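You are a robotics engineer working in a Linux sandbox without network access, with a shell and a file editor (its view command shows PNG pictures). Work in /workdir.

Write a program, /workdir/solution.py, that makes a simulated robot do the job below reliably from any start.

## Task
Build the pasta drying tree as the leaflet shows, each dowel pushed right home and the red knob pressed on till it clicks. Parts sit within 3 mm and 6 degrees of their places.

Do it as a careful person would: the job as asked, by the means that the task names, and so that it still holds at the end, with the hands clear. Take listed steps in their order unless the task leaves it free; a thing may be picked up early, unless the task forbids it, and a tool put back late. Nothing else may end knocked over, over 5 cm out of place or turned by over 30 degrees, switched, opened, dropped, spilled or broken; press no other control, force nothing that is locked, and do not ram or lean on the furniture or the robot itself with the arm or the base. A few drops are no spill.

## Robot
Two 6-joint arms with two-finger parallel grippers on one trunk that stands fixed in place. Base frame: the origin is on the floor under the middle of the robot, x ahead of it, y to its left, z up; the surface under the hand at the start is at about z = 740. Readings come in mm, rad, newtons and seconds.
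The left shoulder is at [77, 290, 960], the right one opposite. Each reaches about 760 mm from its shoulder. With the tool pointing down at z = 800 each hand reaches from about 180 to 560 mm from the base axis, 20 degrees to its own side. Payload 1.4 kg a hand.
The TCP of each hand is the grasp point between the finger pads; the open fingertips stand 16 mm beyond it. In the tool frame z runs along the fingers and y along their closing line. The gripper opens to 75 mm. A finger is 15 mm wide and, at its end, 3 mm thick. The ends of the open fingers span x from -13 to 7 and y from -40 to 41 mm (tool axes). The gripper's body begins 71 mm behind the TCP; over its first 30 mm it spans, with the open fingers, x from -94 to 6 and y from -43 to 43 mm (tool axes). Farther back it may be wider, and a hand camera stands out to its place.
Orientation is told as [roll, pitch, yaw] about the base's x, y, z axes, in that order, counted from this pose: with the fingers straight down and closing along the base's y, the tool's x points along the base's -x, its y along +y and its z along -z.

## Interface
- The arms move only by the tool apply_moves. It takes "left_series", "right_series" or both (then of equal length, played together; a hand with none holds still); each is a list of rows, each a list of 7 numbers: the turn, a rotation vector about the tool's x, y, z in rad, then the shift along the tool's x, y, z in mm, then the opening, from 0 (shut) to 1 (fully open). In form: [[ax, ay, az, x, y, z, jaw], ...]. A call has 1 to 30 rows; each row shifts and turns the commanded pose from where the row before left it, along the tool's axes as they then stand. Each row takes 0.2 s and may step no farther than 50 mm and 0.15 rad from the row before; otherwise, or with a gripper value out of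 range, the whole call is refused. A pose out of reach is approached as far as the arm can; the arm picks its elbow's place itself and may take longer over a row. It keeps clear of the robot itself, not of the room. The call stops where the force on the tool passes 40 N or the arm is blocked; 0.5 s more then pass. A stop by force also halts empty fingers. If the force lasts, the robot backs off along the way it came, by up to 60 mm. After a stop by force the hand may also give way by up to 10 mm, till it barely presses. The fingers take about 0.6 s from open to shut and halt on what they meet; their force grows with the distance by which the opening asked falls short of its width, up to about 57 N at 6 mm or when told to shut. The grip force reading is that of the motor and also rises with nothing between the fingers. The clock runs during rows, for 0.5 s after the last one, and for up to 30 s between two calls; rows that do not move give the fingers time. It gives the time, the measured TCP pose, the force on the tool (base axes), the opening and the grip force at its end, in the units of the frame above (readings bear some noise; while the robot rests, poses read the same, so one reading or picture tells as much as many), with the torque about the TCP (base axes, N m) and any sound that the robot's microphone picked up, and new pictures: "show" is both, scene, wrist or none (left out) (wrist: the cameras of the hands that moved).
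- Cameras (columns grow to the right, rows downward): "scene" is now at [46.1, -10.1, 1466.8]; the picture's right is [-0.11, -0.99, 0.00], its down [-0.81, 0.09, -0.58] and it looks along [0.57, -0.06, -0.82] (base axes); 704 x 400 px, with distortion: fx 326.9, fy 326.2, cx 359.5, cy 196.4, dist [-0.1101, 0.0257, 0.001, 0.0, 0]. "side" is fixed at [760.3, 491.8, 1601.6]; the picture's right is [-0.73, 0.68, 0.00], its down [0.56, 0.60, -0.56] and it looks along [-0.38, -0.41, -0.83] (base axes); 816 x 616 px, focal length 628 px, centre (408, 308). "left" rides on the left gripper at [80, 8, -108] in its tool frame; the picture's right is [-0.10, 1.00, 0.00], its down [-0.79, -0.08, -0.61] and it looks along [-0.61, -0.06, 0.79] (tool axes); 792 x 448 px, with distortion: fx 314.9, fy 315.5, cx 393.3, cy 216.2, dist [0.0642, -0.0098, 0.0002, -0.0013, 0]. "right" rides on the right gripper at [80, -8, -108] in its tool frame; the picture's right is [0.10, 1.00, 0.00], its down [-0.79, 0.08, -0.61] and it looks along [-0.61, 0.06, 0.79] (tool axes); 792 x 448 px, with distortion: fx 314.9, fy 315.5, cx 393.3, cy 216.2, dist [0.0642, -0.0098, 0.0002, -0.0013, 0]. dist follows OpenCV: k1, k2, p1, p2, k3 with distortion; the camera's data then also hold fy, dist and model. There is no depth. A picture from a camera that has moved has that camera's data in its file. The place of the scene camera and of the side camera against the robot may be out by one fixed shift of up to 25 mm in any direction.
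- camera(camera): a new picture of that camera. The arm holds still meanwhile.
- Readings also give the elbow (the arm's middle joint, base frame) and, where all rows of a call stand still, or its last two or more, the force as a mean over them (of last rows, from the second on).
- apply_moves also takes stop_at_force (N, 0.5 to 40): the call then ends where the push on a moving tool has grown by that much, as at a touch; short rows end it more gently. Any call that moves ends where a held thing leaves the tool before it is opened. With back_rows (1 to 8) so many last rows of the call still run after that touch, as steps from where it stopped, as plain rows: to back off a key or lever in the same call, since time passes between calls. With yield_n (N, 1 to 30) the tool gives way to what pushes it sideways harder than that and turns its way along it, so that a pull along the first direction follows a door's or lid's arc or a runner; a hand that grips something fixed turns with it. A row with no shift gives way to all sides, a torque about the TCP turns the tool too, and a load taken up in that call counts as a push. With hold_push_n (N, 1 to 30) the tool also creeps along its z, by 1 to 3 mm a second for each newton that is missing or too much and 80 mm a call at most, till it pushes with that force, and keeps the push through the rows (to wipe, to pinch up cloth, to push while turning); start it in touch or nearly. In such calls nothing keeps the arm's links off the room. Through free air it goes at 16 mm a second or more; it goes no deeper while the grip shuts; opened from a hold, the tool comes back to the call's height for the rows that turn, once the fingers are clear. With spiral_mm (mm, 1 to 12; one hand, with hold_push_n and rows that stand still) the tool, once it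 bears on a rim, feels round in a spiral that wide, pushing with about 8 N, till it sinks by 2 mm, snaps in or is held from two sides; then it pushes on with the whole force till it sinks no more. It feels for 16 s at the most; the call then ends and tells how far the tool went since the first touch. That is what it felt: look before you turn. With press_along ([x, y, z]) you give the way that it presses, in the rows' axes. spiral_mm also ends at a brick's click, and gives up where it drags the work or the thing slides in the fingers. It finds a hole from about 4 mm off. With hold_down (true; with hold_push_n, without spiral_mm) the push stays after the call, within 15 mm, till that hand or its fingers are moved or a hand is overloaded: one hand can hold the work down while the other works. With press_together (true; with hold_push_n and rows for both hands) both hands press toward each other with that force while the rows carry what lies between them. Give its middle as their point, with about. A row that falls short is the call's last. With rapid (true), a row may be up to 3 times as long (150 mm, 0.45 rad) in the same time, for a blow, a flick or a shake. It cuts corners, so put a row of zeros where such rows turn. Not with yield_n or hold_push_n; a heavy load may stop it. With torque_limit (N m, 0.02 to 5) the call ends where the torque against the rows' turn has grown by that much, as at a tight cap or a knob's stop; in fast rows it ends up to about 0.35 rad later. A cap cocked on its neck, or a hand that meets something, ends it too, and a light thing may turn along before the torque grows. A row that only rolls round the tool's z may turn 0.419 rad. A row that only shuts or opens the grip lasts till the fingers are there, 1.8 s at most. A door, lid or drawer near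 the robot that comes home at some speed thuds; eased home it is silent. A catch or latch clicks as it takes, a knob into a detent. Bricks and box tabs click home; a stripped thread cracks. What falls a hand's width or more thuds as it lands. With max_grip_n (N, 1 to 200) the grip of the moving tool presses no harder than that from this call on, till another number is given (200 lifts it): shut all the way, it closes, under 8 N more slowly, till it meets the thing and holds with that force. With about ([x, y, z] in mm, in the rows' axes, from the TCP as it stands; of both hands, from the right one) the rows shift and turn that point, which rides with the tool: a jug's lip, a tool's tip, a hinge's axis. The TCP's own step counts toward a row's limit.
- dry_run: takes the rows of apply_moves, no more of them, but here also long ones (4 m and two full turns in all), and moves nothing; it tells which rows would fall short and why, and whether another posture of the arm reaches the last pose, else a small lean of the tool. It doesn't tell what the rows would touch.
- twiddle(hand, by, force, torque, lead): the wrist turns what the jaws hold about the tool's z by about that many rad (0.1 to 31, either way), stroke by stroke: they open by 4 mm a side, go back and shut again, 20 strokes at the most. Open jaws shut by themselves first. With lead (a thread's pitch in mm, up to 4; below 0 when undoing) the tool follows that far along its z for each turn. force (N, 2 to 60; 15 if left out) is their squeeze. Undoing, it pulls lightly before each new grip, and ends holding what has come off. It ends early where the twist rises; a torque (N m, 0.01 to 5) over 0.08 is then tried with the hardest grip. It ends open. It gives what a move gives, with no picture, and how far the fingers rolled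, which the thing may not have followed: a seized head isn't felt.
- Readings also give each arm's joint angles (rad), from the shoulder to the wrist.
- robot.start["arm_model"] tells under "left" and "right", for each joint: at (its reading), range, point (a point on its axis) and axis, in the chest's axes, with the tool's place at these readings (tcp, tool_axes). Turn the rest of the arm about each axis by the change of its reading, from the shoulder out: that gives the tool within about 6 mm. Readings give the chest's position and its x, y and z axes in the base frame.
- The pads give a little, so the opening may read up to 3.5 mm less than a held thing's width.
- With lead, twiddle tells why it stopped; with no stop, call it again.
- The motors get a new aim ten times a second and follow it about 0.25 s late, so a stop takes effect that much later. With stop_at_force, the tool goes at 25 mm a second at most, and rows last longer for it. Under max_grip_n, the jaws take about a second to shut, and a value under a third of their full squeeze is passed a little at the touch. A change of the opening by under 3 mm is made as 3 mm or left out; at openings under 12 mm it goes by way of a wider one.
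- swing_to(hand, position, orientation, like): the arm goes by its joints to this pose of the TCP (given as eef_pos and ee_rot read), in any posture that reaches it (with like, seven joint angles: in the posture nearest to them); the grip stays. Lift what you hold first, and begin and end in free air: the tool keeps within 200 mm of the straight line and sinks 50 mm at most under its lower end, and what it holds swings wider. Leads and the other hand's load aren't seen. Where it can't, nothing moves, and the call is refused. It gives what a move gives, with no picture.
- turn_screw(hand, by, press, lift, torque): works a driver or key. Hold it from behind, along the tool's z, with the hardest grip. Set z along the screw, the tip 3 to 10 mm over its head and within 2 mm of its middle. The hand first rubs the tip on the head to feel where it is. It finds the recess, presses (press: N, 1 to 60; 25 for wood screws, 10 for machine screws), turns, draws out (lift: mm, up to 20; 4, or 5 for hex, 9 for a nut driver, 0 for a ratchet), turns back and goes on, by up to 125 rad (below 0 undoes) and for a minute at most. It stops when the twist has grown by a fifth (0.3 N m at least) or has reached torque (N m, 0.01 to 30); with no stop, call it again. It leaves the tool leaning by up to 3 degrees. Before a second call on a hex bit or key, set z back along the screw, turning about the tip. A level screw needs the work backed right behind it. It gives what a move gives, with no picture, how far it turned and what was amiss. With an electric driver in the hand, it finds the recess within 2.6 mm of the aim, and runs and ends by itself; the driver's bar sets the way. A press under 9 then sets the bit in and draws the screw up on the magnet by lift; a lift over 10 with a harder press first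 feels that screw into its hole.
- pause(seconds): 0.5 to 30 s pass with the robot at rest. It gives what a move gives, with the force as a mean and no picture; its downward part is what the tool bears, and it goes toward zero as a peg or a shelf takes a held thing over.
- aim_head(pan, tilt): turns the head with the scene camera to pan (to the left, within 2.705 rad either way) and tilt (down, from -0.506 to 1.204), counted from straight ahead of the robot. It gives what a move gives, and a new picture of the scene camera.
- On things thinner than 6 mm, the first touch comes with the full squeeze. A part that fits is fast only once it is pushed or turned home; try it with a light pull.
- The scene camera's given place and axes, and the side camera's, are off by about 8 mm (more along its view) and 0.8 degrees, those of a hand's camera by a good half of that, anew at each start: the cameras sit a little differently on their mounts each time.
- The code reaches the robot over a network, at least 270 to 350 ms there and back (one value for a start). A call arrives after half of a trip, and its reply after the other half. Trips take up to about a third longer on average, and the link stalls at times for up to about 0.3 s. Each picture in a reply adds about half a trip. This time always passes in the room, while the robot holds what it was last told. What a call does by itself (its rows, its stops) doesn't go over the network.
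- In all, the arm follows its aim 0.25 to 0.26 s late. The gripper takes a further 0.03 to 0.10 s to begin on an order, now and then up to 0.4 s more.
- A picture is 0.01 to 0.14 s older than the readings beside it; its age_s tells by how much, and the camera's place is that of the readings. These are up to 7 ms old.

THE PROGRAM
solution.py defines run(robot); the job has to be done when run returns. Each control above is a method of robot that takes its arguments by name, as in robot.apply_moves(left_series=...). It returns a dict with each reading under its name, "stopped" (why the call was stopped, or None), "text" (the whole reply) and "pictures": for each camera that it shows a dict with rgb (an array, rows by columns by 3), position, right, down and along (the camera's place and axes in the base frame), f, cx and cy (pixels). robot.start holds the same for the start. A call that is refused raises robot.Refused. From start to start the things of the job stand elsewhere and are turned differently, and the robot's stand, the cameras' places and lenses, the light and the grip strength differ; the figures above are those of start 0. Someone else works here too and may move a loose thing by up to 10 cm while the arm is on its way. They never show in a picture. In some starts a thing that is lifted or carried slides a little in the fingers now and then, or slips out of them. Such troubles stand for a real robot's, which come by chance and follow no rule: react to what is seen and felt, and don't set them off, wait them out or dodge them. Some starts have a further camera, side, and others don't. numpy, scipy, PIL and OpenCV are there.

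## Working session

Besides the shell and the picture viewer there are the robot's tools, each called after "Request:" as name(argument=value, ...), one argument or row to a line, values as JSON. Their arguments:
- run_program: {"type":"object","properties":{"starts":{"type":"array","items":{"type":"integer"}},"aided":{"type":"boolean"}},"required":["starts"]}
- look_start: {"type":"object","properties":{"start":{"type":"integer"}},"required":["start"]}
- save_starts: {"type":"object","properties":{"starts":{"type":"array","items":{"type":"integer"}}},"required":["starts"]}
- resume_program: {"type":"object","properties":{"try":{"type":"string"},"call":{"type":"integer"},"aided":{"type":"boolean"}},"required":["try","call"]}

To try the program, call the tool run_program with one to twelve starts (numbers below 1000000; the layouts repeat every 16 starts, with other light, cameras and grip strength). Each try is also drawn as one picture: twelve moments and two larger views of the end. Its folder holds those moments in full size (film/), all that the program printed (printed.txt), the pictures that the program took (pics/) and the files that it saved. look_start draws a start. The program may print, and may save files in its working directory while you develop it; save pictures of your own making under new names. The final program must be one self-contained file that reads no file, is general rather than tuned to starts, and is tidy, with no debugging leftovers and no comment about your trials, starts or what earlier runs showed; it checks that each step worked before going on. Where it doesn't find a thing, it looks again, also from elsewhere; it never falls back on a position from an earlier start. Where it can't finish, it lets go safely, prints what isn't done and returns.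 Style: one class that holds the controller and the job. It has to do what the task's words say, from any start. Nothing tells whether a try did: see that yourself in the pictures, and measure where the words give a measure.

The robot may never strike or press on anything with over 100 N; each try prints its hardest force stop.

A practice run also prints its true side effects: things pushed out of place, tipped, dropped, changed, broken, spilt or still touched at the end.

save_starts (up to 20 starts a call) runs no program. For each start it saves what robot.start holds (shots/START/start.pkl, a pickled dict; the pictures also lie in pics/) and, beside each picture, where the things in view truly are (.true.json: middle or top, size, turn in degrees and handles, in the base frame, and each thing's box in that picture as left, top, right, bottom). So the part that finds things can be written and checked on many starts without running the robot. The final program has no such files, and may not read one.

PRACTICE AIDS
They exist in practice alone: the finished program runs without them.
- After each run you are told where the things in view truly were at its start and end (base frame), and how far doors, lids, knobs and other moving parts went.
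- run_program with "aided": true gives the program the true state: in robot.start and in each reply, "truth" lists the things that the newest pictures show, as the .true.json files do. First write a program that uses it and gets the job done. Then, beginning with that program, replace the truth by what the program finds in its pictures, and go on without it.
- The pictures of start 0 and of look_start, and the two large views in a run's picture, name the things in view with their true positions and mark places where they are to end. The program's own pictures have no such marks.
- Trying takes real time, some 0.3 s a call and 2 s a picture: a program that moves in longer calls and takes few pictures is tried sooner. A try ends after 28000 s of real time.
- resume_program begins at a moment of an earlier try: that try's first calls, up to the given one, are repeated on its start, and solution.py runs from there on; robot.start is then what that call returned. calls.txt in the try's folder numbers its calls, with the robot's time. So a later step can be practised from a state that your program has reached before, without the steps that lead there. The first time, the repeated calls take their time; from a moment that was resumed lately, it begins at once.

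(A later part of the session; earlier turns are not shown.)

```bash
cd /workdir/dev; cat src/40_pictures* src/50_filter*
```

```text
# ---------------------------------------------------------------------------------------------- pictures

def view_of(camera, picture):
    """A picture made ready for measuring. Its tone is high on wood and on the knob, and low on the table."""
    axes = Rotation.from_matrix(np.c_[picture['right'], picture['down'], picture['along']]).as_matrix()
    image = cv2.GaussianBlur(np.asarray(picture['rgb'], np.float32), (0, 0), 0.7)
    red, _, blue = np.moveaxis(np.log(image + 15), -1, 0)
    return Box(camera=camera, image=image, tone=red - blue + 0.5 * np.minimum(blue, 4.3),
               given=frame(picture['position'], axes), focal=np.array([picture['f'], picture.get('fy', picture['f'])]),
               centre=np.array([picture['cx'], picture['cy']]) - 0.5, dist=np.asarray(picture.get('dist', np.zeros(5)), float))


def project(view, points):
    """Pixels of points in the camera's frame."""
    depth = np.maximum(points[..., 2], 1e-3)
    x, y = points[..., 0] / depth, points[..., 1] / depth
    k1, k2, p1, p2, k3 = view.dist
    r2 = np.minimum(x * x + y * y, 2.5)
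    gain = 1 + r2 * (k1 + r2 * (k2 + r2 * k3))
    bent = (x * gain + 2 * p1 * x * y + p2 * (r2 + 2 * x * x), y * gain + p1 * (r2 + 2 * y * y) + 2 * p2 * x * y)
    return np.stack(bent, -1) * view.focal + view.centre


def in_picture(view, points, border=4):
    pixels = project(view, points)
    return (points[..., 2] > 45) & np.all((pixels > border) & (pixels < np.array(view.tone.shape[::-1]) - 1 - border), -1)


def sample(image, pixels, method=cv2.INTER_LINEAR):
    """Values of an image at a two-dimensional array of pixels."""
    pixels = np.clip(pixels, -5000, 5000).astype(np.float32)
    return cv2.remap(image, pixels[..., 0], pixels[..., 1], method, borderMode=cv2.BORDER_REPLICATE)


def hidden(points, eye, solids, margin):
    """Which points lie behind one of the solids, grown by margin, as seen from eye."""
    covered = np.zeros(len(points), bool)
    for planes in solids:
        start = planes[:, :3] @ eye + planes[:, 3] - margin
        slope = (points - eye) @ planes[:, :3].T
        cross = -start / np.where(np.abs(slope) < 1e-9, 1e-9, slope)
        covered |= np.where(slope < -1e-9, cross, 0).max(1) < np.where(slope < -1e-9, 1, cross).min(1).clip(None, 1)
    return covered


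def visible(view, points, blockers):
    """Which points of the camera's frame show. blockers: (solids, their pose in that frame, margin)."""
    shown = in_picture(view, points)
    for solids, pose, margin in blockers:
        if shown.any():
            back = inverse(pose)
            shown[shown] = ~hidden(carry(back, points[shown]), back[:3, 3], solids, margin)
    return shown


def outline(view, model, pose, blockers=()):
    """The numbers of a shape's edge samples that show, and which of them lie on its silhouette."""
    sight = inverse(pose)[:3, 3] - model.points
    first, second = np.sum(sight * model.first, 1) > 0, np.sum(sight * model.second, 1) > 0
    picks = np.flatnonzero(np.where(model.smooth, first ^ second, first | second))
    points = model.points[picks] + model.sunk[picks, None] * unit(sight[picks])
    picks = picks[visible(view, carry(pose, points), [(model.solids, pose, -0.05), *blockers])]
    return picks, (first ^ second)[picks]


def trace(view, model, pose, picks):
    """Where edge samples lie in the picture, their outward normals, and how they move with the shape's pose."""
    points = carry(pose, model.points[picks])
    pixels = project(view, points)
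    by_shift = np.stack([project(view, points + 0.01 * axis) - pixels for axis in (X, Y, Z)], -1) * 100
    along = unit(np.einsum('nij,nj->ni', by_shift, model.tangents[picks] @ pose[:3, :3].T))
    outward = np.einsum('nij,nj->ni', by_shift, (model.first[picks] + model.second[picks]) @ pose[:3, :3].T)
    normals = np.c_[-along[:, 1], along[:, 0]]
    normals *= np.where(np.sum(outward * normals, 1) < 0, -1, 1)[:, None]
    return Box(pixels=pixels, normals=normals, scale=view.focal[0] / points[:, 2],
               slopes=np.concatenate([by_shift, np.cross(points[:, None], by_shift)], -1))


def edges_near(view, line, reach):
    """For each sample the three strongest edges within reach.

    Gives their offsets along its normal and, from 0 to 1, how clear they are and how much like wood on their inner side.
    """
    steps = np.arange(-reach - 2, reach + 2.01, 0.5)
    across = line.pixels[:, None] + steps[:, None] * line.normals[:, None]
    along = (line.normals[:, ::-1] * (1, -1))[:, None]
    profile = sum(sample(view.image, across + side * along, cv2.INTER_CUBIC) for side in (-1.5, 0, 1.5)).clip(0) / 3
    slope = length(profile[:, 4:-2] - profile[:, 2:-4])
    before, middle, after = slope[:, :-2], slope[:, 1:-1], slope[:, 2:]
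    peaks = np.where((middle > before) & (middle >= after), middle, 0)
    places = steps[4:-4] + 0.25 * (before - after) / np.minimum(before - 2 * middle + after, -1e-6)
    warmth = np.log((profile[:, :-8, 0] + 5) / (profile[:, :-8, 2] + 5))
    peaks, places, warmth = (np.take_along_axis(values, np.argsort(-peaks, 1)[:, :3], 1) for values in (peaks, places, warmth))
    strength = peaks * np.clip(110 / (profile.mean((1, 2)) + 25), 0.9, 2.2)[:, None]
    trust = np.clip(strength / 14 - 0.15, 0, 1) * (0.7 + 0.3 * strength / (strength[:, :1] + 1e-6))
    return places, trust, np.clip(0.3 + 3.5 * warmth, 0.3, 1)


def contrast(tone, inner, outer):
    """From -1 to 1: how much more like wood the inner pixels are than the outer ones; 0 where the tone is blanked."""
    return np.nan_to_num(np.tanh((sample(tone, inner) - sample(tone, outer)) / 0.4))


def scan(view, eye, tone, thing, stances, spots):
    """Tries a thing in every stance on every spot; gives each spot's best pose and how well its silhouette fits."""
    back, model, scores = inverse(eye), thing.rough, []
    gap = min(7.0, thing.boxes[0][1].min() + 1.5)
    for stance in stances:
        points = carry(stance, model.points) + spots[:, None]
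        tangents, first, second = (v @ stance[:3, :3].T for v in (model.tangents, model.first, model.second))
        sight = eye[:3, 3] - points
        rim = (np.sum(sight * first, -1) > 0) ^ (np.sum(sight * second, -1) > 0)
        used = rim.any(0)
        outward = unit(np.cross(tangents[used], sight[:, used]))
        outward *= gap * np.sign(np.sum(outward * (first + second)[used], -1, keepdims=True))
        inner, outer = (project(view, carry(back, points[:, used] + side * outward)) for side in (-0.7, 1))
        scores.append(np.sum(contrast(tone, inner, outer) * rim[:, used], 1) / rim.sum(1))
    return frame(spots) @ stances[np.argmax(scores, 0)], np.max(scores, 0)


def largest_blob(mask, size):
    opened = cv2.morphologyEx(mask.astype(np.uint8), cv2.MORPH_OPEN, np.ones((size, size)))
    labels = cv2.connectedComponents(opened)[1]
    return labels == 1 + np.argmax(np.bincount(labels.ravel(), minlength=2)[1:])


def blank(view, eye, tone, thing, pose):
    """Blanks the part of a tone picture that a thing covers."""
    cover = np.zeros(tone.shape, np.uint8)
    for centre, half in thing.boxes:
        corners = carry(inverse(eye) @ pose @ centre, slab(-1, 1, -1, 1, -1, 1) * half)
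        cv2.fillConvexPoly(cover, cv2.convexHull(np.round(project(view, corners)).astype(np.int32)), 1)
    tone[cover > 0] = np.nan


def darkness(view, thing, pose, blockers=()):
    """How dark the picture is where a thing at this pose (in the camera's frame) has its holes, summed over them."""
    total = 0.0
    for pit in thing.pits:
        mouth = pose @ pit
        facing = -unit(mouth[:3, 3]) @ mouth[:3, 2]
        points = carry(mouth, np.array([(0, 0, 0.2), (16, 0, 0.2), (-16, 0, 0.2)]))
        if facing > 0.2 and visible(view, points[:1], blockers)[0]:
            hole, *beside = np.log(sample(view.image, project(view, points)[None])[0, :, 0] + 10)
            total += np.clip(np.mean(beside) - hole, 0, 1.5) - 0.25
    return total


# ---------------------------------------------------------------------------------------------- the job

ARM_ERROR = np.diag((np.array([1.5, 1.5, 1.5, 2.0, 2.0, 3.0]) * DEGREE) ** 2)
ARM_PLAY = spread(1.8, 0.45)
READING_NOISE = spread(0.4, 0.1)
BEST_SITE = np.array([400.0, -60.0])
HEIGHTS = {'plain': BAR_HEIGHT, 'drilled': BAR_HEIGHT + PLAIN_HEIGHT, 'knob': BAR_HEIGHT + PLAIN_HEIGHT + DRILLED_HEIGHT}
SITE_RADIUS = 165.0                # round the post, the table has to be free for the base to turn
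KEEP_OFF = {'plain': 175.0, 'drilled': 175.0, 'knob': 270.0}   # nearer to the site, a part is in the way or out of reach
PUSH_HEADING = 103 * DEGREE        # where a hole points while its dowel is pushed in
STRONGEST_PUSH = 33.0              # N
LONGEST_LEAD = 0.43                # rad; a joint that lags farther behind its aim counts as blocked
FOUND = 0.42                       # the least support with which a thing counts as seen
TRIES = 6
PUSHER, HOLDER = 'left', 'right'


class Job:
    """Sees, plans and moves. A step that fails raises RuntimeError and is tried again after a fresh look."""

    def __init__(self, robot):
        self.robot = robot
        self.values, self.parents, self.slots, self.covariance = {}, {}, {}, np.zeros((0, 0))
        self.joints, self.gap, self.force, self.bracket = {}, {}, {}, {}
        self.lost, self.unchecked, self.table, self.site = set(KINDS), set(), None, None
        self.taken, self.seats, self.placed, self.bad_holds, self.snapped = {}, {}, {}, [], False
        self.put('stand', None, frame(), spread(15, 0))
        self.put('neck', 'stand', frame(), spread(0, 0))
        self.put('scene', 'neck', frame(), spread((6, 6, 10), 0.7))
        for hand in HANDS:
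            self.put(f'{hand} arm', None, np.zeros(6), ARM_ERROR)
            self.put(f'{hand} hand', f'{hand} arm', frame(), ARM_PLAY)
        self.read(robot.start)
        for hand in HANDS:
            given = view_of(hand, robot.start['pictures'][hand]).given
            self.bracket[hand] = inverse(arm_at(hand, self.joints[hand]).tool) @ given
            self.put(hand, f'{hand} hand', self.bracket[hand], spread(4, 0.35))
        self.aim = dict(self.joints)
        self.trim = {hand: np.zeros(6) for hand in HANDS}
        self.jaw = dict.fromkeys(HANDS, FULL_GAP)

    # ------------------------------------------------------------------------------------------ the filter
    # Every camera, hand and thing is a node whose value is its pose on its parent; an arm's value is the
    # error of its joint readings. The covariance covers small changes of all the values.

    def put(self, name, parent, value, doubt):
        """Sets a node anew, forgetting what was known of it."""
        if name not in self.slots:
            self.slots[name] = slice(len(self.covariance), len(self.covariance) + 6)
            self.covariance = np.pad(self.covariance, (0, 6))
        slot = self.slots[name]
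        self.covariance[slot], self.covariance[:, slot] = 0, 0
        self.covariance[slot, slot] = doubt
        self.values[name], self.parents[name] = value, parent

    def loosen(self, name, doubt):
        self.covariance[self.slots[name], self.slots[name]] += doubt

    def locate(self, name):
        """A node's pose in the base frame, and how that moves with the values."""
        if name is None:
            return frame(), np.zeros((6, len(self.covariance)))
        pose, slopes = self.locate(self.parents[name])
        if name.endswith(' arm'):
            hand = name.split()[0]
            arm = arm_at(hand, self.joints[hand] + self.values[name])
            slopes[:, self.slots[name]] = np.c_[np.cross(arm.points, arm.axes), arm.axes].T
            return arm.tool, slopes
        pose = pose @ self.values[name]
        slopes[:, self.slots[name]] = adjoint(pose)
        return pose, slopes

    def pose(self, name):
        return self.locate(name)[0]

    def lineage(self, name):
        return [] if name is None else [name, *self.lineage(self.parents[name])]

    def things(self):
        return [name for name in KINDS if name in self.values and not self.lost.intersection(self.lineage(name))]

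    def parts(self):
        return [name for name in self.things() if KINDS[name].tracked]

    def riders(self, name):
        """The things that ride on a hand or on a thing, that thing included."""
        return [other for other in self.things() if name in self.lineage(other)]

    def hang(self, name, parent):
        """Makes a node ride on another parent from now on."""
        (pose, slopes), (base, base_slopes) = self.locate(name), self.locate(parent)
        change = np.eye(len(self.covariance))
        change[self.slots[name]] = adjoint(inverse(pose)) @ (slopes - base_slopes)
        self.covariance = change @ self.covariance @ change.T
        self.values[name], self.parents[name] = twist(twist_of(inverse(base) @ pose)), parent

    def uproot(self, name, parent):
        """Hangs one of several joined parts on another parent, and the rest of them on that part."""
        chain = [node for node in self.lineage(name) if node in KINDS]
        for node, below in zip(chain, [parent] + chain):
            self.hang(node, below)

    def relabel(self, name, twin):
        """Takes a symmetric thing to lie turned by one of its twins."""
        change = np.eye(len(self.covariance))
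        change[self.slots[name], self.slots[name]] = adjoint(inverse(twin))
        self.covariance = change @ self.covariance @ change.T
        self.values[name] = self.values[name] @ twin

    def stepped(self, values, step):
        return {name: value + step[self.slots[name]] if value.ndim == 1 else value @ twist(step[self.slots[name]])
                for name, value in values.items()}

    def pin(self, name, base, place, shifts, degrees):
        """Tells the filter that a node lies at place on base, within these doubts along the node's own axes."""
        (pose, slopes), (base_pose, base_slopes) = self.locate(name), self.locate(base)
        slopes = adjoint(inverse(pose)) @ (slopes - base_slopes)
        gain = self.covariance @ slopes.T @ np.linalg.inv(slopes @ self.covariance @ slopes.T + spread(shifts, degrees))
        self.values = self.stepped(self.values, gain @ twist_of(inverse(pose) @ base_pose @ place))
        self.covariance = self.covariance - gain @ slopes @ self.covariance

    def read(self, reply):
        for hand in HANDS:
            axes = Rotation.from_euler('xyz', reply[f'{hand}_ee_rot']).as_matrix()
            self.note_posture(hand, frame(reply[f'{hand}_eef_pos'], axes) @ hand_down())
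            self.gap[hand], self.force[hand] = reply[f'{hand}_finger_gap'], np.array(reply[f'{hand}_wrist_force'])

    def note_posture(self, hand, tool):
        """Takes a reading of the tool's pose; the farther the arm has gone, the less is known of its play."""
        joints = joints_at(hand, tool)
        way = length(joints - self.joints.get(hand, joints))
        self.joints[hand] = joints
        if way > 1e-3:
            name, kept = f'{hand} hand', np.exp(-way / 0.8)
            self.values[name] = twist(kept * twist_of(self.values[name]))
            self.covariance[self.slots[name]] *= kept
            self.covariance[:, self.slots[name]] *= kept
            self.loosen(name, (1 - kept ** 2) * ARM_PLAY + READING_NOISE * min(1.0, way / 0.01))

    # ------------------------------------------------------------------------------------------ seeing

    def photo(self, camera):
        view = view_of(camera, self.robot.camera(camera=camera)['pictures'][camera])
        if camera == 'scene':
            self.values['neck'] = view.given
        return view

    def blockers(self, camera, eye=None):
        """All that may stand in a camera's way, by name: solids, their pose in the camera's frame, and a margin."""
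        back = inverse(self.pose(camera) if eye is None else eye)
        found = {name: (KINDS[name].fine.solids, back @ self.pose(name), 0.8) for name in self.things()}
        for hand in HANDS:
            if hand == camera:
                found[f'{hand} hand'] = (gripper_solids(self.gap[hand])[2:], inverse(self.values[hand]), 1.0)
            else:
                found[f'{hand} hand'] = (gripper_solids(self.gap[hand]), back @ self.pose(f'{hand} hand'), 3.0)
                for k, link in enumerate(arm_at(hand, self.joints[hand]).links[1:4]):
                    found[f'{hand} link {k}'] = (LINK_SOLIDS[k], back @ link, 0.0)
        return found

    def lay(self, sights, root, anew):
        """Lays each sight's edges into its picture; anew also works out which of them show."""
        blockers = {camera: self.blockers(camera) for camera in {s.view.camera for s in sights}} if anew else None
        for sight in sights:
            (eye, eye_slopes), (pose, slopes) = self.locate(sight.view.camera), self.locate(sight.name)
            pose = inverse(eye) @ pose
            if anew:
                others = [b for name, b in blockers[sight.view.camera].items() if name != sight.name]
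                sight.picks, sight.rim = outline(sight.view, sight.model, pose, others)
            sight.line = trace(sight.view, sight.model, pose, sight.picks)
            sight.modes = adjoint(inverse(eye)) @ (slopes - eye_slopes) @ root
        return [sight for sight in sights if len(sight.picks)]

    def hunt(self, sights):
        """A coarse search along the filter's main doubts for the step that best lays the silhouettes on wood."""
        stride = max(1, sum(sight.rim.sum() for sight in sights) // 200)
        rims = [(s, np.flatnonzero(s.rim)[::stride]) for s in sights if s.rim.any()]
        moves = [s.line.slopes[picks].reshape(-1, 6) @ s.modes for s, picks in rims]
        if not moves:
            return 0.0
        _, sizes, modes = np.linalg.svd(np.vstack(moves) / np.sqrt(sum(map(len, moves)) / 2), full_matrices=False)
        modes = modes[sizes > 1.0][:8].T
        if not modes.size:
            return 0.0
        random, mean, root = np.random.default_rng(0), np.zeros(modes.shape[1]), 1.3 * np.eye(modes.shape[1])
        for gap, count in ((5, 5000), (4, 2000), (3, 1000), (2.5, 800), (2, 600), (1.5, 600)):
            tries = mean + random.standard_normal((count, len(mean))) @ root.T
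            scores = -0.3 * np.sum(tries ** 2, 1)
            for (sight, picks), move in zip(rims, moves):
                pixels = sight.line.pixels[picks] + (tries @ (move @ modes).T).reshape(count, -1, 2)
                reach = gap * sight.line.normals[picks] * (0.5 if sight.view.camera == 'scene' else 1)
                scores += contrast(sight.view.tone, pixels - reach, pixels + reach).sum(1)
            best, weights = tries[np.argsort(-scores)[:30]], np.linspace(1, 0.1, 30) ** 2
            mean = np.average(best, 0, weights)
            root = np.linalg.cholesky(1.5 * np.atleast_2d(np.cov(best.T, aweights=weights)) + 0.03 * root @ root.T)
        return modes @ best[:5].mean(0)

    def settle(self, sights, prior, root, total, widths):
        """Draws the edges home from a first guess, trusting ever narrower bands of pixels round them."""
        for number, width in enumerate(widths):
            self.values = self.stepped(prior, root @ total)
            shown = self.lay(sights, root, number == 0)
            for sight in shown:
                sight.width = max(0.5, width * (0.6 if sight.view.camera == 'scene' else 1))
                sight.offsets, sight.clear, wooden = edges_near(sight.view, sight.line, max(5, round(2 * sight.width)))
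                sight.trust = sight.clear * (wooden if sight.name in KINDS else 1)
                sight.slopes = np.einsum('nij,ni->nj', sight.line.slopes, sight.line.normals)
                sight.density = np.clip(np.r_[length(np.diff(sight.line.pixels, axis=0)), 3] / 3, 0.2, 1)
            step = np.zeros(len(total))
            for _ in range(3):
                information, pull, score = np.eye(len(total)), -total, 0.0
                for sight in shown:
                    weights, offsets = self.match(sight, sight.slopes @ (sight.modes @ step))
                    information = information + sight.modes.T @ (sight.slopes.T * weights @ sight.slopes) @ sight.modes
                    pull = pull + sight.modes.T @ (sight.slopes.T @ (weights * offsets))
                    score += weights.sum()
                step = np.linalg.solve(information, pull)
            total = total + step
        return Box(total=total, information=information, score=score - 0.5 * total @ total)

    def fit(self, sights):
        """Updates the filter with the edges of these sights, and notes on each which of them were found."""
        sizes, axes = np.linalg.eigh(self.covariance)
        root = axes[:, sizes > 1e-12] * np.sqrt(sizes[sizes > 1e-12])
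        prior, still = self.values, np.zeros(root.shape[1])
        guesses = [still, still + self.hunt(self.lay(sights, root, True))]
        best = max((self.settle(sights, prior, root, guess, (4, 3, 2, 1.4, 1)) for guess in guesses), key=lambda fit: fit.score)
        best = self.settle(sights, prior, root, best.total, (1, 0.7, 0.5, 0.5))
        self.values = self.stepped(prior, root @ best.total)
        self.covariance = root @ np.linalg.solve(best.information, root.T)

    @staticmethod
    def match(sight, expected):
        """Picks for each sample the edge that agrees best with the offset expected; gives weights and offsets."""
        sight.errors = np.abs(sight.offsets - expected[:, None])
        agreement = sight.trust / (1 + (sight.errors / (1.5 * sight.width)) ** 2) ** 2
        best = (np.arange(len(expected)), np.argmax(agreement, 1))
        return agreement[best] * sight.density / max(1.0, sight.width) ** 2, sight.offsets[best]

    @staticmethod
    def merit(sights):
        """How closely the fitted silhouettes lie on edges of wood, from 0 to 1."""
        shown = [sight for sight in sights if len(sight.picks)]
        found = sum(sight.density * sight.rim @ (sight.trust / (1 + (sight.errors / 2) ** 4)).max(1) for sight in shown)
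        return (found + 3) / (sum(sight.density @ sight.rim for sight in shown) + 5)

    def support(self, name, sights):
        """The share of a thing's edges that was found, for that way of moving it in which the share is least."""
        middle, found, expected, count = self.pose(name) @ frame(KINDS[name].middle), 0, 0, 25
        for sight in sights:
            slopes = sight.slopes @ adjoint(inverse(self.pose(sight.view.camera)) @ middle) / sight.line.scale[:, None]
            weights = sight.density * np.where(sight.rim, 1, 0.1)
            hits = np.any((sight.errors < np.clip(2.5 * sight.line.scale, 2, 5)[:, None]) & (sight.clear > 0.15), 1)
            found, expected = found + slopes.T * (weights * hits) @ slopes, expected + slopes.T * weights @ slopes
            count += weights.sum()
        slight = 0.02 * count * np.diag([1, 1, 1, 1600, 1600, 1600])
        return np.linalg.eigvals(np.linalg.solve(expected + slight, found + slight)).real.min()

    def sights(self, views, names):
        return [Box(view=view, name=name, model=KINDS[name].fine) for view in views for name in names
                if in_picture(view, carry(inverse(self.pose(view.camera)) @ self.pose(name), KINDS[name].balls[:, :3]), -40).any()]

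    def judge(self, sights):
        """The support of each thing of which enough shows in these fitted sights."""
        shown = {name: [sight for sight in sights if sight.name == name and len(sight.picks)] for name in KINDS}
        return {name: self.support(name, own) for name, own in shown.items() if sum(sight.density.sum() for sight in own) > 8}

    def see(self, views, names=None):
        """Fits the things to the pictures, leaving out those that are not where they were. Gives their support."""
        sights = self.sights(views, self.parts() if names is None else names)
        before, seen = (self.values, self.covariance), {}
        while sights:
            for in_own_hand in (True, False):
                group = [sight for sight in sights if (sight.name in self.riders(f'{sight.view.camera} hand')) == in_own_hand]
                if group:
                    self.fit(group)
            seen.update(self.judge(sights))
            if all(seen.get(sight.name, 1) > FOUND for sight in sights):
                break
            self.values, self.covariance = before
            sights = [sight for sight in sights if seen.get(sight.name, 0) > FOUND]
        return seen

    def find_mount(self, hand, views):
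        """Finds where a hand's camera sits, from the edges of the open fingers."""
        model, mount = finger_marks(self.gap[hand]), self.bracket[hand]
        moves = np.column_stack(mesh(*[np.arange(-12, 12.1, 1.5)] * 3))
        scores = np.zeros(len(moves))
        for view in views:
            normals, image = trace(view, model, inverse(mount), slice(None)).normals, np.log(view.image + 15)
            for batch in np.array_split(np.arange(len(moves)), 10):
                pixels = project(view, carry(inverse(mount), model.points - moves[batch, None]))
                profile = np.array([sample(image, pixels + step * normals) for step in range(-3, 4)])
                scores[batch] += np.minimum(length(profile[2:] - profile[:-2]).max(0), 0.25).mean(1)
        self.put(hand, f'{hand} hand', frame(moves[np.argmax(scores)]) @ mount, spread(1.5, 0.35))
        self.fit([Box(view=view, name=f'{hand} hand', model=model) for view in views])
        self.loosen(hand, spread(0.3, 0.1))

    def find_turn(self, name, views):
        """Finds how a standing post is turned, from its tenon or its holes."""
        thing, angles = KINDS[name], np.arange(0, 360 if len(KINDS[name].pits) else 180, 4) * DEGREE
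        scores = np.zeros(len(angles))
        for view in views:
            blockers = [blocker for other, blocker in self.blockers(view.camera).items() if other != name]
            for k, pose in enumerate(inverse(self.pose(view.camera)) @ self.pose(name) @ spin(Z, angles)):
                picks, _ = outline(view, thing.fine, pose, blockers)
                if len(picks):
                    offsets, trust, _ = edges_near(view, trace(view, thing.fine, pose, picks), 2)
                    scores[k] += np.mean((trust / (1 + offsets ** 2)).max(1)) + 0.1 * darkness(view, thing, pose, blockers)
        self.values[name] = self.values[name] @ spin(Z, angles[np.argmax(scores)])
        self.loosen(name, spread(0, (0, 0, 3)))
```

```bash
cd /workdir/dev; cat src/55_survey* src/60_motion*
```

```text
    # ------------------------------------------------------------------------------------------ finding things

    def find_table(self, view):
        """Finds the table top by its colour, and the leaflet as the large grey patch that stands on it."""
        x, y = np.meshgrid(np.arange(100, 1100, 10.0), np.arange(-900, 900, 10.0), indexing='ij')
        cells = np.stack([x, y, np.full(x.shape, TABLE)], -1)
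        points = carry(inverse(self.pose('scene')), cells)
        colour = np.log(sample(cv2.blur(view.image, (3, 3)), project(view, points)) + 5)
        hue = colour - colour.mean(-1, keepdims=True)
        usual = np.median(hue[(x > 300) & (x < 600) & (y > -400) & (y < 200)], 0)
        alike = length(hue - usual) < max(0.08, 0.55 * length(usual))
        self.table = ConvexHull(cells[largest_blob(alike & in_picture(view, points), 3)][:, :2]).equations
        patch = cells[largest_blob(~alike & (hue[..., 0] - hue[..., 2] < 0.35) & (self.inside_table(cells) > 0) & (x > 400), 3)]
        if len(patch) > 60:
            angles = np.arange(-45, 46, 2) * DEGREE
            depths = patch[:, :2] @ np.array([np.cos(angles), np.sin(angles)])
            fronts = depths < np.percentile(depths, 2, axis=0) + 15
            best = np.argmax(fronts.sum(0))
            self.spot('leaflet', frame(patch[fronts[:, best]].mean(0)) @ spin(Z, angles[best]) @ shift(x=-10), view)

    def inside_table(self, points):
        """How far points lie inside the table's edge."""
        return -(points[..., :2] @ self.table[:, :2].T + self.table[:, 2]).max(-1)

    def search(self, view, tone, thing, stances):
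        """Tries a thing all over the table in each of the stances: gives poses and scores, the best first."""
        eye = self.pose(view.camera)
        x, y = np.meshgrid(np.arange(100, 1000, thing.pitch), np.arange(-850, 850, thing.pitch))
        cells = np.stack([x, y, np.full(x.shape, TABLE)], -1)
        found = [(np.zeros((0, 4, 4)), np.zeros(0))]
        for stance, turns in stances:
            middle = carry(stance, thing.middle)
            points = carry(inverse(eye), cells + middle[2] * Z)
            pixels = project(view, points)
            red, green, blue = np.moveaxis(np.log(sample(cv2.blur(view.image, (3, 3)), pixels) + 5), -1, 0)
            likely = red - green > 0.55 if thing is KNOB else red - blue > 0.2
            spots = cells[likely & np.isfinite(sample(tone, pixels)) & in_picture(view, points) & (self.inside_table(cells) > -15)]
            turned = spin(Z, turns * DEGREE) @ shift(*-middle[:2]) @ stance
            found += [scan(view, eye, tone, thing, turned, spots[first:first + 500]) for first in range(0, len(spots), 500)]
        poses, scores = (np.concatenate(part) for part in zip(*found))
        order = np.argsort(-scores)
        return poses[order], scores[order]

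    def spot(self, name, pose, view, flat=True):
        """Enters a thing at a pose that was measured in a picture, so that it shares that camera's error."""
        thing, eye = KINDS[name], self.pose(view.camera)
        upright = np.abs(pose[2, :3]) > 0.7
        doubt = spread(8, np.where(upright, 12 if name in POSTS else 3, 20))
        ray = unit(carry(inverse(pose), eye[:3, 3]) - thing.middle)
        doubt[:3, :3] += np.outer(ray, ray) * 300 ** 2
        self.put(name, view.camera, inverse(eye) @ pose, doubt)
        self.hang(name, None)
        self.pin(name, None, self.pose(name), np.where(upright, 0.2 if flat else 12, 1e3), np.where(upright, 1e3, 0.1 if flat else 6))
        self.lost.discard(name)
        self.unchecked.add(name)

    def jog(self, name, shift_doubt, turn_doubt):
        """Allows for a thing's having slid on the table."""
        upright = np.abs(self.pose(name)[2, :3]) > 0.7
        self.loosen(name, spread(shift_doubt * ~upright, turn_doubt * upright))

    def refit(self, name, views):
        """Looks for a held part that may have slid between the pads, from several first guesses. Gives its support."""
        sights, values, covariance, fits = self.sights(views, [name]), self.values, self.covariance, []
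        if not sights:
            return 1.0
        lengthwise = spread(np.where(KINDS[name].boxes[0][1] > 40, 6, 0.3), 0.3)
        for turn, slack in [(0, 0)] + [(turn, 1) for turn in np.arange(-18, 19, 6) * DEGREE]:
            self.values, self.covariance = {**values, name: spin(Y, turn) @ values[name]}, covariance.copy()
            turned = adjoint(inverse(self.values[name]))
            for doubt in (turned @ spread((6, 0.5, 6), (1, 4, 1)) @ turned.T, lengthwise) if slack else [0]:
                self.loosen(name, doubt)
                self.fit(sights)
            fits.append((self.merit(sights) - 0.04 * slack, self.judge(sights).get(name, 1), self.values, self.covariance))
            if fits[0][0] > 0.78:
                break
        _, support, *best = max(fits, key=lambda fit: fit[0])
        self.values, self.covariance = best if support > FOUND else (values, covariance)
        return support

    def rattle(self):
        """Allows for the joined parts' having moved within the play of their joints."""
        for name, join in self.placed.items():
            self.loosen(name if self.parents[name] == join.base else join.base, join.wobble ** 2 * spread(0.8, (0.5, 0.5, 1.2)))
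            self.pin(name, join.base, self.seats[name], 0.35, (0.9, 0.9, 3.0))

    def loose(self):
        return [name for name in self.parts() if self.parents[name] is None]

    def on_seat(self, name):
        """Whether a part was last known on its seat, but not yet found to be home."""
        return name in self.seats and name not in self.placed and self.parents[name] in KINDS

    def unexplained(self, view):
        """A picture's tone, blanked where it shows parts that are accounted for."""
        tone = view.tone.copy()
        for name in KINDS:
            if name in self.parts() or self.on_seat(name):
                blank(view, self.pose(view.camera), tone, KINDS[name], self.pose(name))
        return tone

    def pick_out(self, view):
        """Looks in one picture for all the parts that are lost."""
        eye, tone, found = self.pose(view.camera), self.unexplained(view), {}
        for name in ('foot', 'cross', 'drilled', 'plain', 'knob'):
            if name in self.lost and not (name != 'foot' and 'foot' in self.lost and self.parents.get('cross') == 'foot'):
                poses, scores = self.search(view, tone, KINDS[name], STANCES[name])
                if len(scores) and scores[0] > 0.5:
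                    found[name] = poses[0]
                    blank(view, eye, tone, KINDS[name], poses[0])
        if 'foot' in found and 'cross' in found:
            bars = (found['foot'] @ spin(Z, np.pi / 2), found['cross'])
            nearby = shift(*mesh((-4, 0, 4), (-8, -4, 0, 4, 8)))
            holes = [max(darkness(view, CROSS, pose) for pose in inverse(eye) @ bar @ nearby) for bar in bars]
            if holes[0] > holes[1]:
                found['cross'], found['foot'] = bars[0], bars[1] @ spin(Z, np.pi / 2)
        elif 'foot' in found and self.parents.get('cross') == 'foot':
            turn = heading(found['foot'][:3, 0]) - heading(self.pose('foot')[:3, 0])
            found['foot'] = found['foot'] @ spin(Z, wrapped(turn, np.pi / 2) - turn)
        for name, pose in found.items():
            self.spot(name, pose, view)
        if 'foot' not in self.lost:
            found.update(self.pick_out_dowels(view, self.unexplained(view)))
        for name in found:
            self.doubt(self.see([view], [name]), [name])
            self.jog(name, 1.5, 0.5)
        if 'rack' in self.lost and not self.lost.intersection(DOWELS):
            middles = np.array([carry(self.pose(name), DOWEL.middle) for name in DOWELS])
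            self.spot('rack', shift(*middles.mean(0)[:2], TABLE) @ spin(Z, heading(self.pose(DOWELS[0])[:3, 2])), view)

    def pick_out_dowels(self, view, tone):
        """Enters the lost dowels that a picture shows, on their rest or wherever they have fallen."""
        missing, found = [name for name in DOWELS if name in self.lost], {}
        if not missing:
            return found
        poses, scores = self.search(view, tone, DOWEL, ON_RACK)
        poses = poses[scores > 0.45]
        while missing and len(poses):
            name = missing.pop(0)
            found[name], middle, flat = poses[0], carry(poses[0], DOWEL.middle), True
            if 'rack' not in self.lost:
                on_rack = inverse(self.pose('rack')) @ poses[0]
                flat = abs(on_rack[0, 2]) > 0.99 and np.all(np.abs(carry(on_rack, DOWEL.middle)[:2]) < (40, 160))
            ray = middle - self.pose(view.camera)[:3, 3]
            self.spot(name, frame(ray * (0 if flat else (5 - RACK_HEIGHT) / ray[2])) @ poses[0], view, flat)
            apart = np.abs(carry(inverse(poses[0]), carry(poses, DOWEL.middle)) - DOWEL.middle)
            poses = poses[(apart[:, 1] > 25) | (apart[:, 2] > 150)]
        return found

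    def doubt(self, seen, names):
        """Gives up those of the named things that were not where they should have shown."""
        self.lost.update(name for name in names if seen.get(name, 1) <= FOUND)

    # ------------------------------------------------------------------------------------------ room to move

    def posture(self, hand, poses):
        """The joint readings at which the hand truly has these poses."""
        return joints_at(hand, poses @ inverse(self.values[f'{hand} hand'])) - self.values[f'{hand} arm']

    def layout(self, *but):
        """The poses of all things but the named ones and what rides on them."""
        return {name: self.pose(name) for name in self.things() if not set(but).intersection(self.lineage(name))}

    def cargo(self, name):
        """The balls that fill a thing and all that rides on it, in the frame of that thing or hand."""
        back = inverse(self.pose(name))
        return np.vstack([np.zeros((0, 4))] + [place_balls(back @ self.pose(other), KINDS[other].balls)
                                               for other in self.riders(name)])

    def body(self, hand, joints, gap, cargo):
        """The balls that fill an arm in these postures: those of the fingers and their load, and all the others."""
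        arm = arm_at(hand, joints + self.values[f'{hand} arm'])
        tool = arm.tool @ self.values[f'{hand} hand']
        return (place_balls(tool, np.vstack([finger_balls(gap), cargo])),
                np.concatenate([place_balls(tool, HAND_BALLS), link_balls(arm)], -2))

    def balls(self, hand):
        """The room that an arm claims from the other one."""
        ends, rest = self.body(hand, self.joints[hand], self.gap[hand], self.cargo(f'{hand} hand'))
        return np.vstack([ends, rest + (0, 0, 0, ARM_GUARD)])

    def room(self, hand, joints, gap, layout, cargo=np.zeros((0, 4)), touch=(), other=None):
        """How far an arm keeps from everything in each posture. The fingers may touch the things named in touch."""
        ends, rest = self.body(hand, joints, gap, cargo)
        whole = np.concatenate([ends, rest], -2)
        gaps = [(whole[..., 2] - whole[..., 3]).min(-1) - TABLE, gap_to_box(whole, *ROBOT_PLATE), gap_to_box(whole, *ROBOT_MAST)]
        gaps.append(gap_to_box(whole[..., :-sum(map(len, LINK_BALLS)), :], frame(SHOULDER[hand]), ARM_FOOT))
        for name, pose in layout.items():
            gaps += [gap_to_box(rest if name in touch else whole, pose @ centre, half) for centre, half in KINDS[name].boxes]
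        if other is not None:
            gaps.append(gap_to_balls(whole, other))
        return np.where(leeway(joints) < 0, -50, np.min(gaps, 0))

    def route(self, hand, goal, margin=22.0):
        """Postures that lead from the present one to goal, clear of everything; none if no way is found."""
        start = np.clip(self.joints[hand], JOINT_LOW + 1e-3, JOINT_HIGH - 1e-3)
        setting = dict(gap=max(self.gap[hand], self.jaw[hand]), layout=self.layout(f'{hand} hand'),
                       cargo=self.cargo(f'{hand} hand'), other=self.balls(OTHER[hand]))
        ends = np.array([start, goal])
        end_room = self.room(hand, ends, **setting)

        def travel(a, b):
            return length((a - b) * JOINT_LEVER)

        def clear(a, b):
            way = np.linspace(a, b, int(travel(a, b) / 12) + 2)
            needed = np.minimum(margin, (end_room - 1 + 0.08 * travel(way[:, None], ends)).min(1))
            return np.all(self.room(hand, way, **setting) >= needed)

        if clear(start, goal):
            return [goal]
        random = np.random.default_rng(1)
        vias = start + random.uniform(-0.1, 1.1, (900, 1)) * (goal - start) + random.normal(0, 0.35, (900, 6)) * random.uniform(0.3, 1.5, (900, 1))
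        vias = vias[self.room(hand, vias, **setting) > margin + 5]
        vias = vias[np.argsort(travel(vias, start) + travel(vias, goal))[:150]]
        out, back = [], []
        for via in vias:
            leaves, arrives = clear(start, via), clear(via, goal)
            if leaves and arrives:
                return [via, goal]
            out += [via] * bool(leaves)
            back += [via] * bool(arrives)
        pairs = sorted(((a, b) for a in out for b in back), key=lambda p: travel(start, p[0]) + travel(*p) + travel(p[1], goal))
        for a, b in pairs[:200]:
            if clear(a, b):
                return [a, b, goal]
        return self.route(hand, goal, margin / 2) if margin > 10 else []

    # ------------------------------------------------------------------------------------------ moving

    def send(self, ways):
        """Leads the hands' aims through these postures, a row each, and lets them come to rest."""
        count = max(map(len, ways.values())) + 1
        ways = {hand: np.vstack([self.aim[hand], way, np.repeat(way[-1:], count - len(way), 0)]) for hand, way in ways.items()}
        for first in range(0, count, 30):
            parts, series = {hand: way[first:first + 31] for hand, way in ways.items()}, {}
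            for hand, part in parts.items():
                tools = arm_at(hand, part).tool
                steps = [twist_of(step).tolist() for step in inverse(tools[:-1]) @ tools[1:]]
                series[f'{hand}_series'] = [[*step[3:], *step[:3], self.jaw[hand] / FULL_GAP] for step in steps]
            reply = self.robot.apply_moves(**series)
            self.read(reply)
            self.snapped |= bool(re.search('heard:.*(snap|click)', reply['text']))
            short = re.search(r'out of reach.*?row (\d+)', reply['text'])
            for hand, part in parts.items():
                row = int(short[1]) if short else len(part) + 1
                self.aim[hand] = self.joints[hand] if reply['stopped'] else part[min(row, len(part)) - 1:row + 1].mean(0)
            if reply['stopped'] or short:
                raise RuntimeError(reply['stopped'] or 'the robot cut a move short')

    def paced(self, hand, way, stride):
        """Picks rows from a dense way: easing in and out, and stride mm long at the most."""
        way = np.vstack([self.aim[hand], way])
        tools = arm_at(hand, way).tool
        steps = inverse(tools[:-1]) @ tools[1:]
        turns = Rotation.from_matrix(steps[:, :3, :3]).magnitude()
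        along = np.r_[0, np.cumsum(np.maximum(length(steps[:, :3, 3]), 300 * turns) + 1e-6)]
        shares = np.linspace(0, 1, int(1.5 * along[-1] / stride) + 2)[1:]
        return np.column_stack([np.interp(along[-1] * shares ** 2 * (3 - 2 * shares), along, column) for column in way.T])

    def aims(self, hand, way):
        """The aims under which the soft, rubbing joints follow a way of postures."""
        lead = np.clip((way - np.vstack([self.joints[hand], way[:-1]])) * len(way) / 1e-3, -1, 1)
        return way + self.trim[hand] + JOINT_FRICTION * lead

    def travel(self, hand, goal):
        """Goes to a posture, round whatever is in the way."""
        corners = [self.joints[hand], *self.route(hand, goal)]
        if len(corners) < 2:
            raise RuntimeError(f'the {hand} arm finds no free way')
        for start, end in zip(corners, corners[1:]):
            self.send({hand: self.paced(hand, self.aims(hand, np.linspace(start, end, 30)[1:]), 38)})

    def slide(self, hand, pose, stride=15.0):
        """Goes straight to a pose."""
        way = self.posture(hand, glide(self.pose(f'{hand} hand'), pose, np.linspace(0, 1, 13)[1:]))
        if leeway(way).min() < -0.04:
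            raise RuntimeError(f'the {hand} arm does not reach')
        self.send({hand: self.paced(hand, self.aims(hand, way), stride)})

    def nudge(self, hand, pose, tolerance=0.7):
        """Goes straight to a pose in free air, and trims the aim until the readings agree."""
        goal = self.posture(hand, pose)
        self.slide(hand, pose)
        for _ in range(3):
            miss = twist_of(inverse(arm_at(hand, goal).tool) @ arm_at(hand, self.joints[hand]).tool)
            if length(miss * (1, 1, 1, 120, 120, 120)) < tolerance:
                break
            self.trim[hand] = self.trim[hand] + 0.7 * np.clip(goal - self.joints[hand], -0.03, 0.03)
            self.send({hand: self.aims(hand, goal[None])})

    def advance(self, hand, way):
        """Shifts a hand's aim along a vector at an even pace, so that what the joints bear stays the same."""
        shares = np.linspace(0, 1, int(length(way) / 3) + 2)
        postures = self.posture(hand, frame(np.outer(shares, way)) @ self.pose(f'{hand} hand'))
        self.send({hand: self.aim[hand] + postures[1:] - postures[0]})

    def lead(self, hand, joints, point, force):
        """By how much the joints' aims must lead these postures for the hand to push with this force at this point."""
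        arm = arm_at(hand, joints + self.values[f'{hand} arm'])
        return np.cross(arm.axes, point - arm.points) @ force / JOINT_STIFFNESS

    def lean(self, postures, point, forces):
        """Makes hands push from these postures with these forces; they get there in step, and bend a little."""
        leads = {hand: self.lead(hand, joints, point, forces[hand]) for hand, joints in postures.items()}
        share = LONGEST_LEAD / max([LONGEST_LEAD] + [np.abs(lead).max() for lead in leads.values()])
        aims = {hand: joints + self.trim[hand] + share * leads[hand] for hand, joints in postures.items()}
        ways = {hand: length((aim - self.aim[hand]) * JOINT_LEVER) for hand, aim in aims.items()}
        for hand, way in ways.items():
            self.loosen(f'{hand} hand', spread(0.03 * way, 0.01 * way))
        if max(ways.values(), default=0) > 1:
            self.send({hand: np.linspace(self.aim[hand], aim, 3 + int(max(ways.values()) / 8))[1:] for hand, aim in aims.items()})

    def relax(self):
        """Lets the hands stop pushing where they are."""
        busy = [hand for hand in HANDS if hand in self.taken or np.abs(self.aim[hand] - self.joints[hand]).max() > 0.03]
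        self.lean({hand: self.joints[hand] for hand in busy}, np.zeros(3), dict.fromkeys(busy, np.zeros(3)))

    def set_jaws(self, hand, gap):
        self.jaw[hand] = gap
        self.send({hand: self.aim[hand][None]})

    def park(self, hand):
        """Takes a hand out of the way, unless it holds something."""
        goal = joints_at(hand, PARK[hand])
        if hand not in self.taken and length(goal - self.joints[hand]) > 0.1:
            self.travel(hand, goal)

    def withdraw(self, hand):
        """Draws an empty hand out of a tight place: back along its fingers, or else upward."""
        now = self.pose(f'{hand} hand')
        poses = np.array([now, now @ shift(z=-STAND_OFF), shift(z=STAND_OFF) @ now])
        room = self.room(hand, self.posture(hand, poses), self.gap[hand], self.layout(), other=self.balls(OTHER[hand]))
        if room[0] < 20 and room[1:].max() > room[0]:
            self.slide(hand, poses[1 if room[1] > room[0] else 2])

    def watch(self, hand, point, distance, pitch, through=(), drop=0.0):
        """Brings a hand's camera to where it has a free view of a point, and leaves the other arm room to sink by drop."""
        bearing = heading(point - SHOULDER[hand])
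        yaws, pitches, ranges = mesh(np.arange(-75, 76, 15) * DEGREE, np.arange(0, 76, 12.5) * DEGREE, distance * np.array([1, 1.2, 1.5, 1.9]))
        sight = self.values[hand][:3, 3] + np.outer(ranges, (-np.sin(0.35), 0, np.cos(0.35)))
        poses = frame(point) @ hand_down(pitches, bearing + yaws) @ frame(-sight)
        joints = self.posture(hand, poses)
        other = np.vstack([self.balls(OTHER[hand]) + (0, 0, -share * drop, 10) for share in (0, 1)])
        room = self.room(hand, joints, self.gap[hand], self.layout(f'{hand} hand'), other=other)
        costs = strain(joints) + 2 * (pitches - pitch) ** 2 + 2 * (ranges / distance - 1) + np.clip(35 - room, 0, None) / 15
        for k in [k for k in np.argsort(costs) if room[k] > 15][:60]:
            eye = poses[k] @ self.values[hand]
            before = carry(inverse(eye), point) * (1 - 32 / ranges[k])
            if any(hidden(carry(inverse(pose), before[None]), inverse(pose)[:3, 3], solids, 8)[0]
                   for name, (solids, pose, _) in self.blockers(hand, eye).items() if name not in (f'{hand} hand', *through)):
                continue
            if self.route(hand, joints[k]):
                self.travel(hand, joints[k])
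                return True
        return False
```

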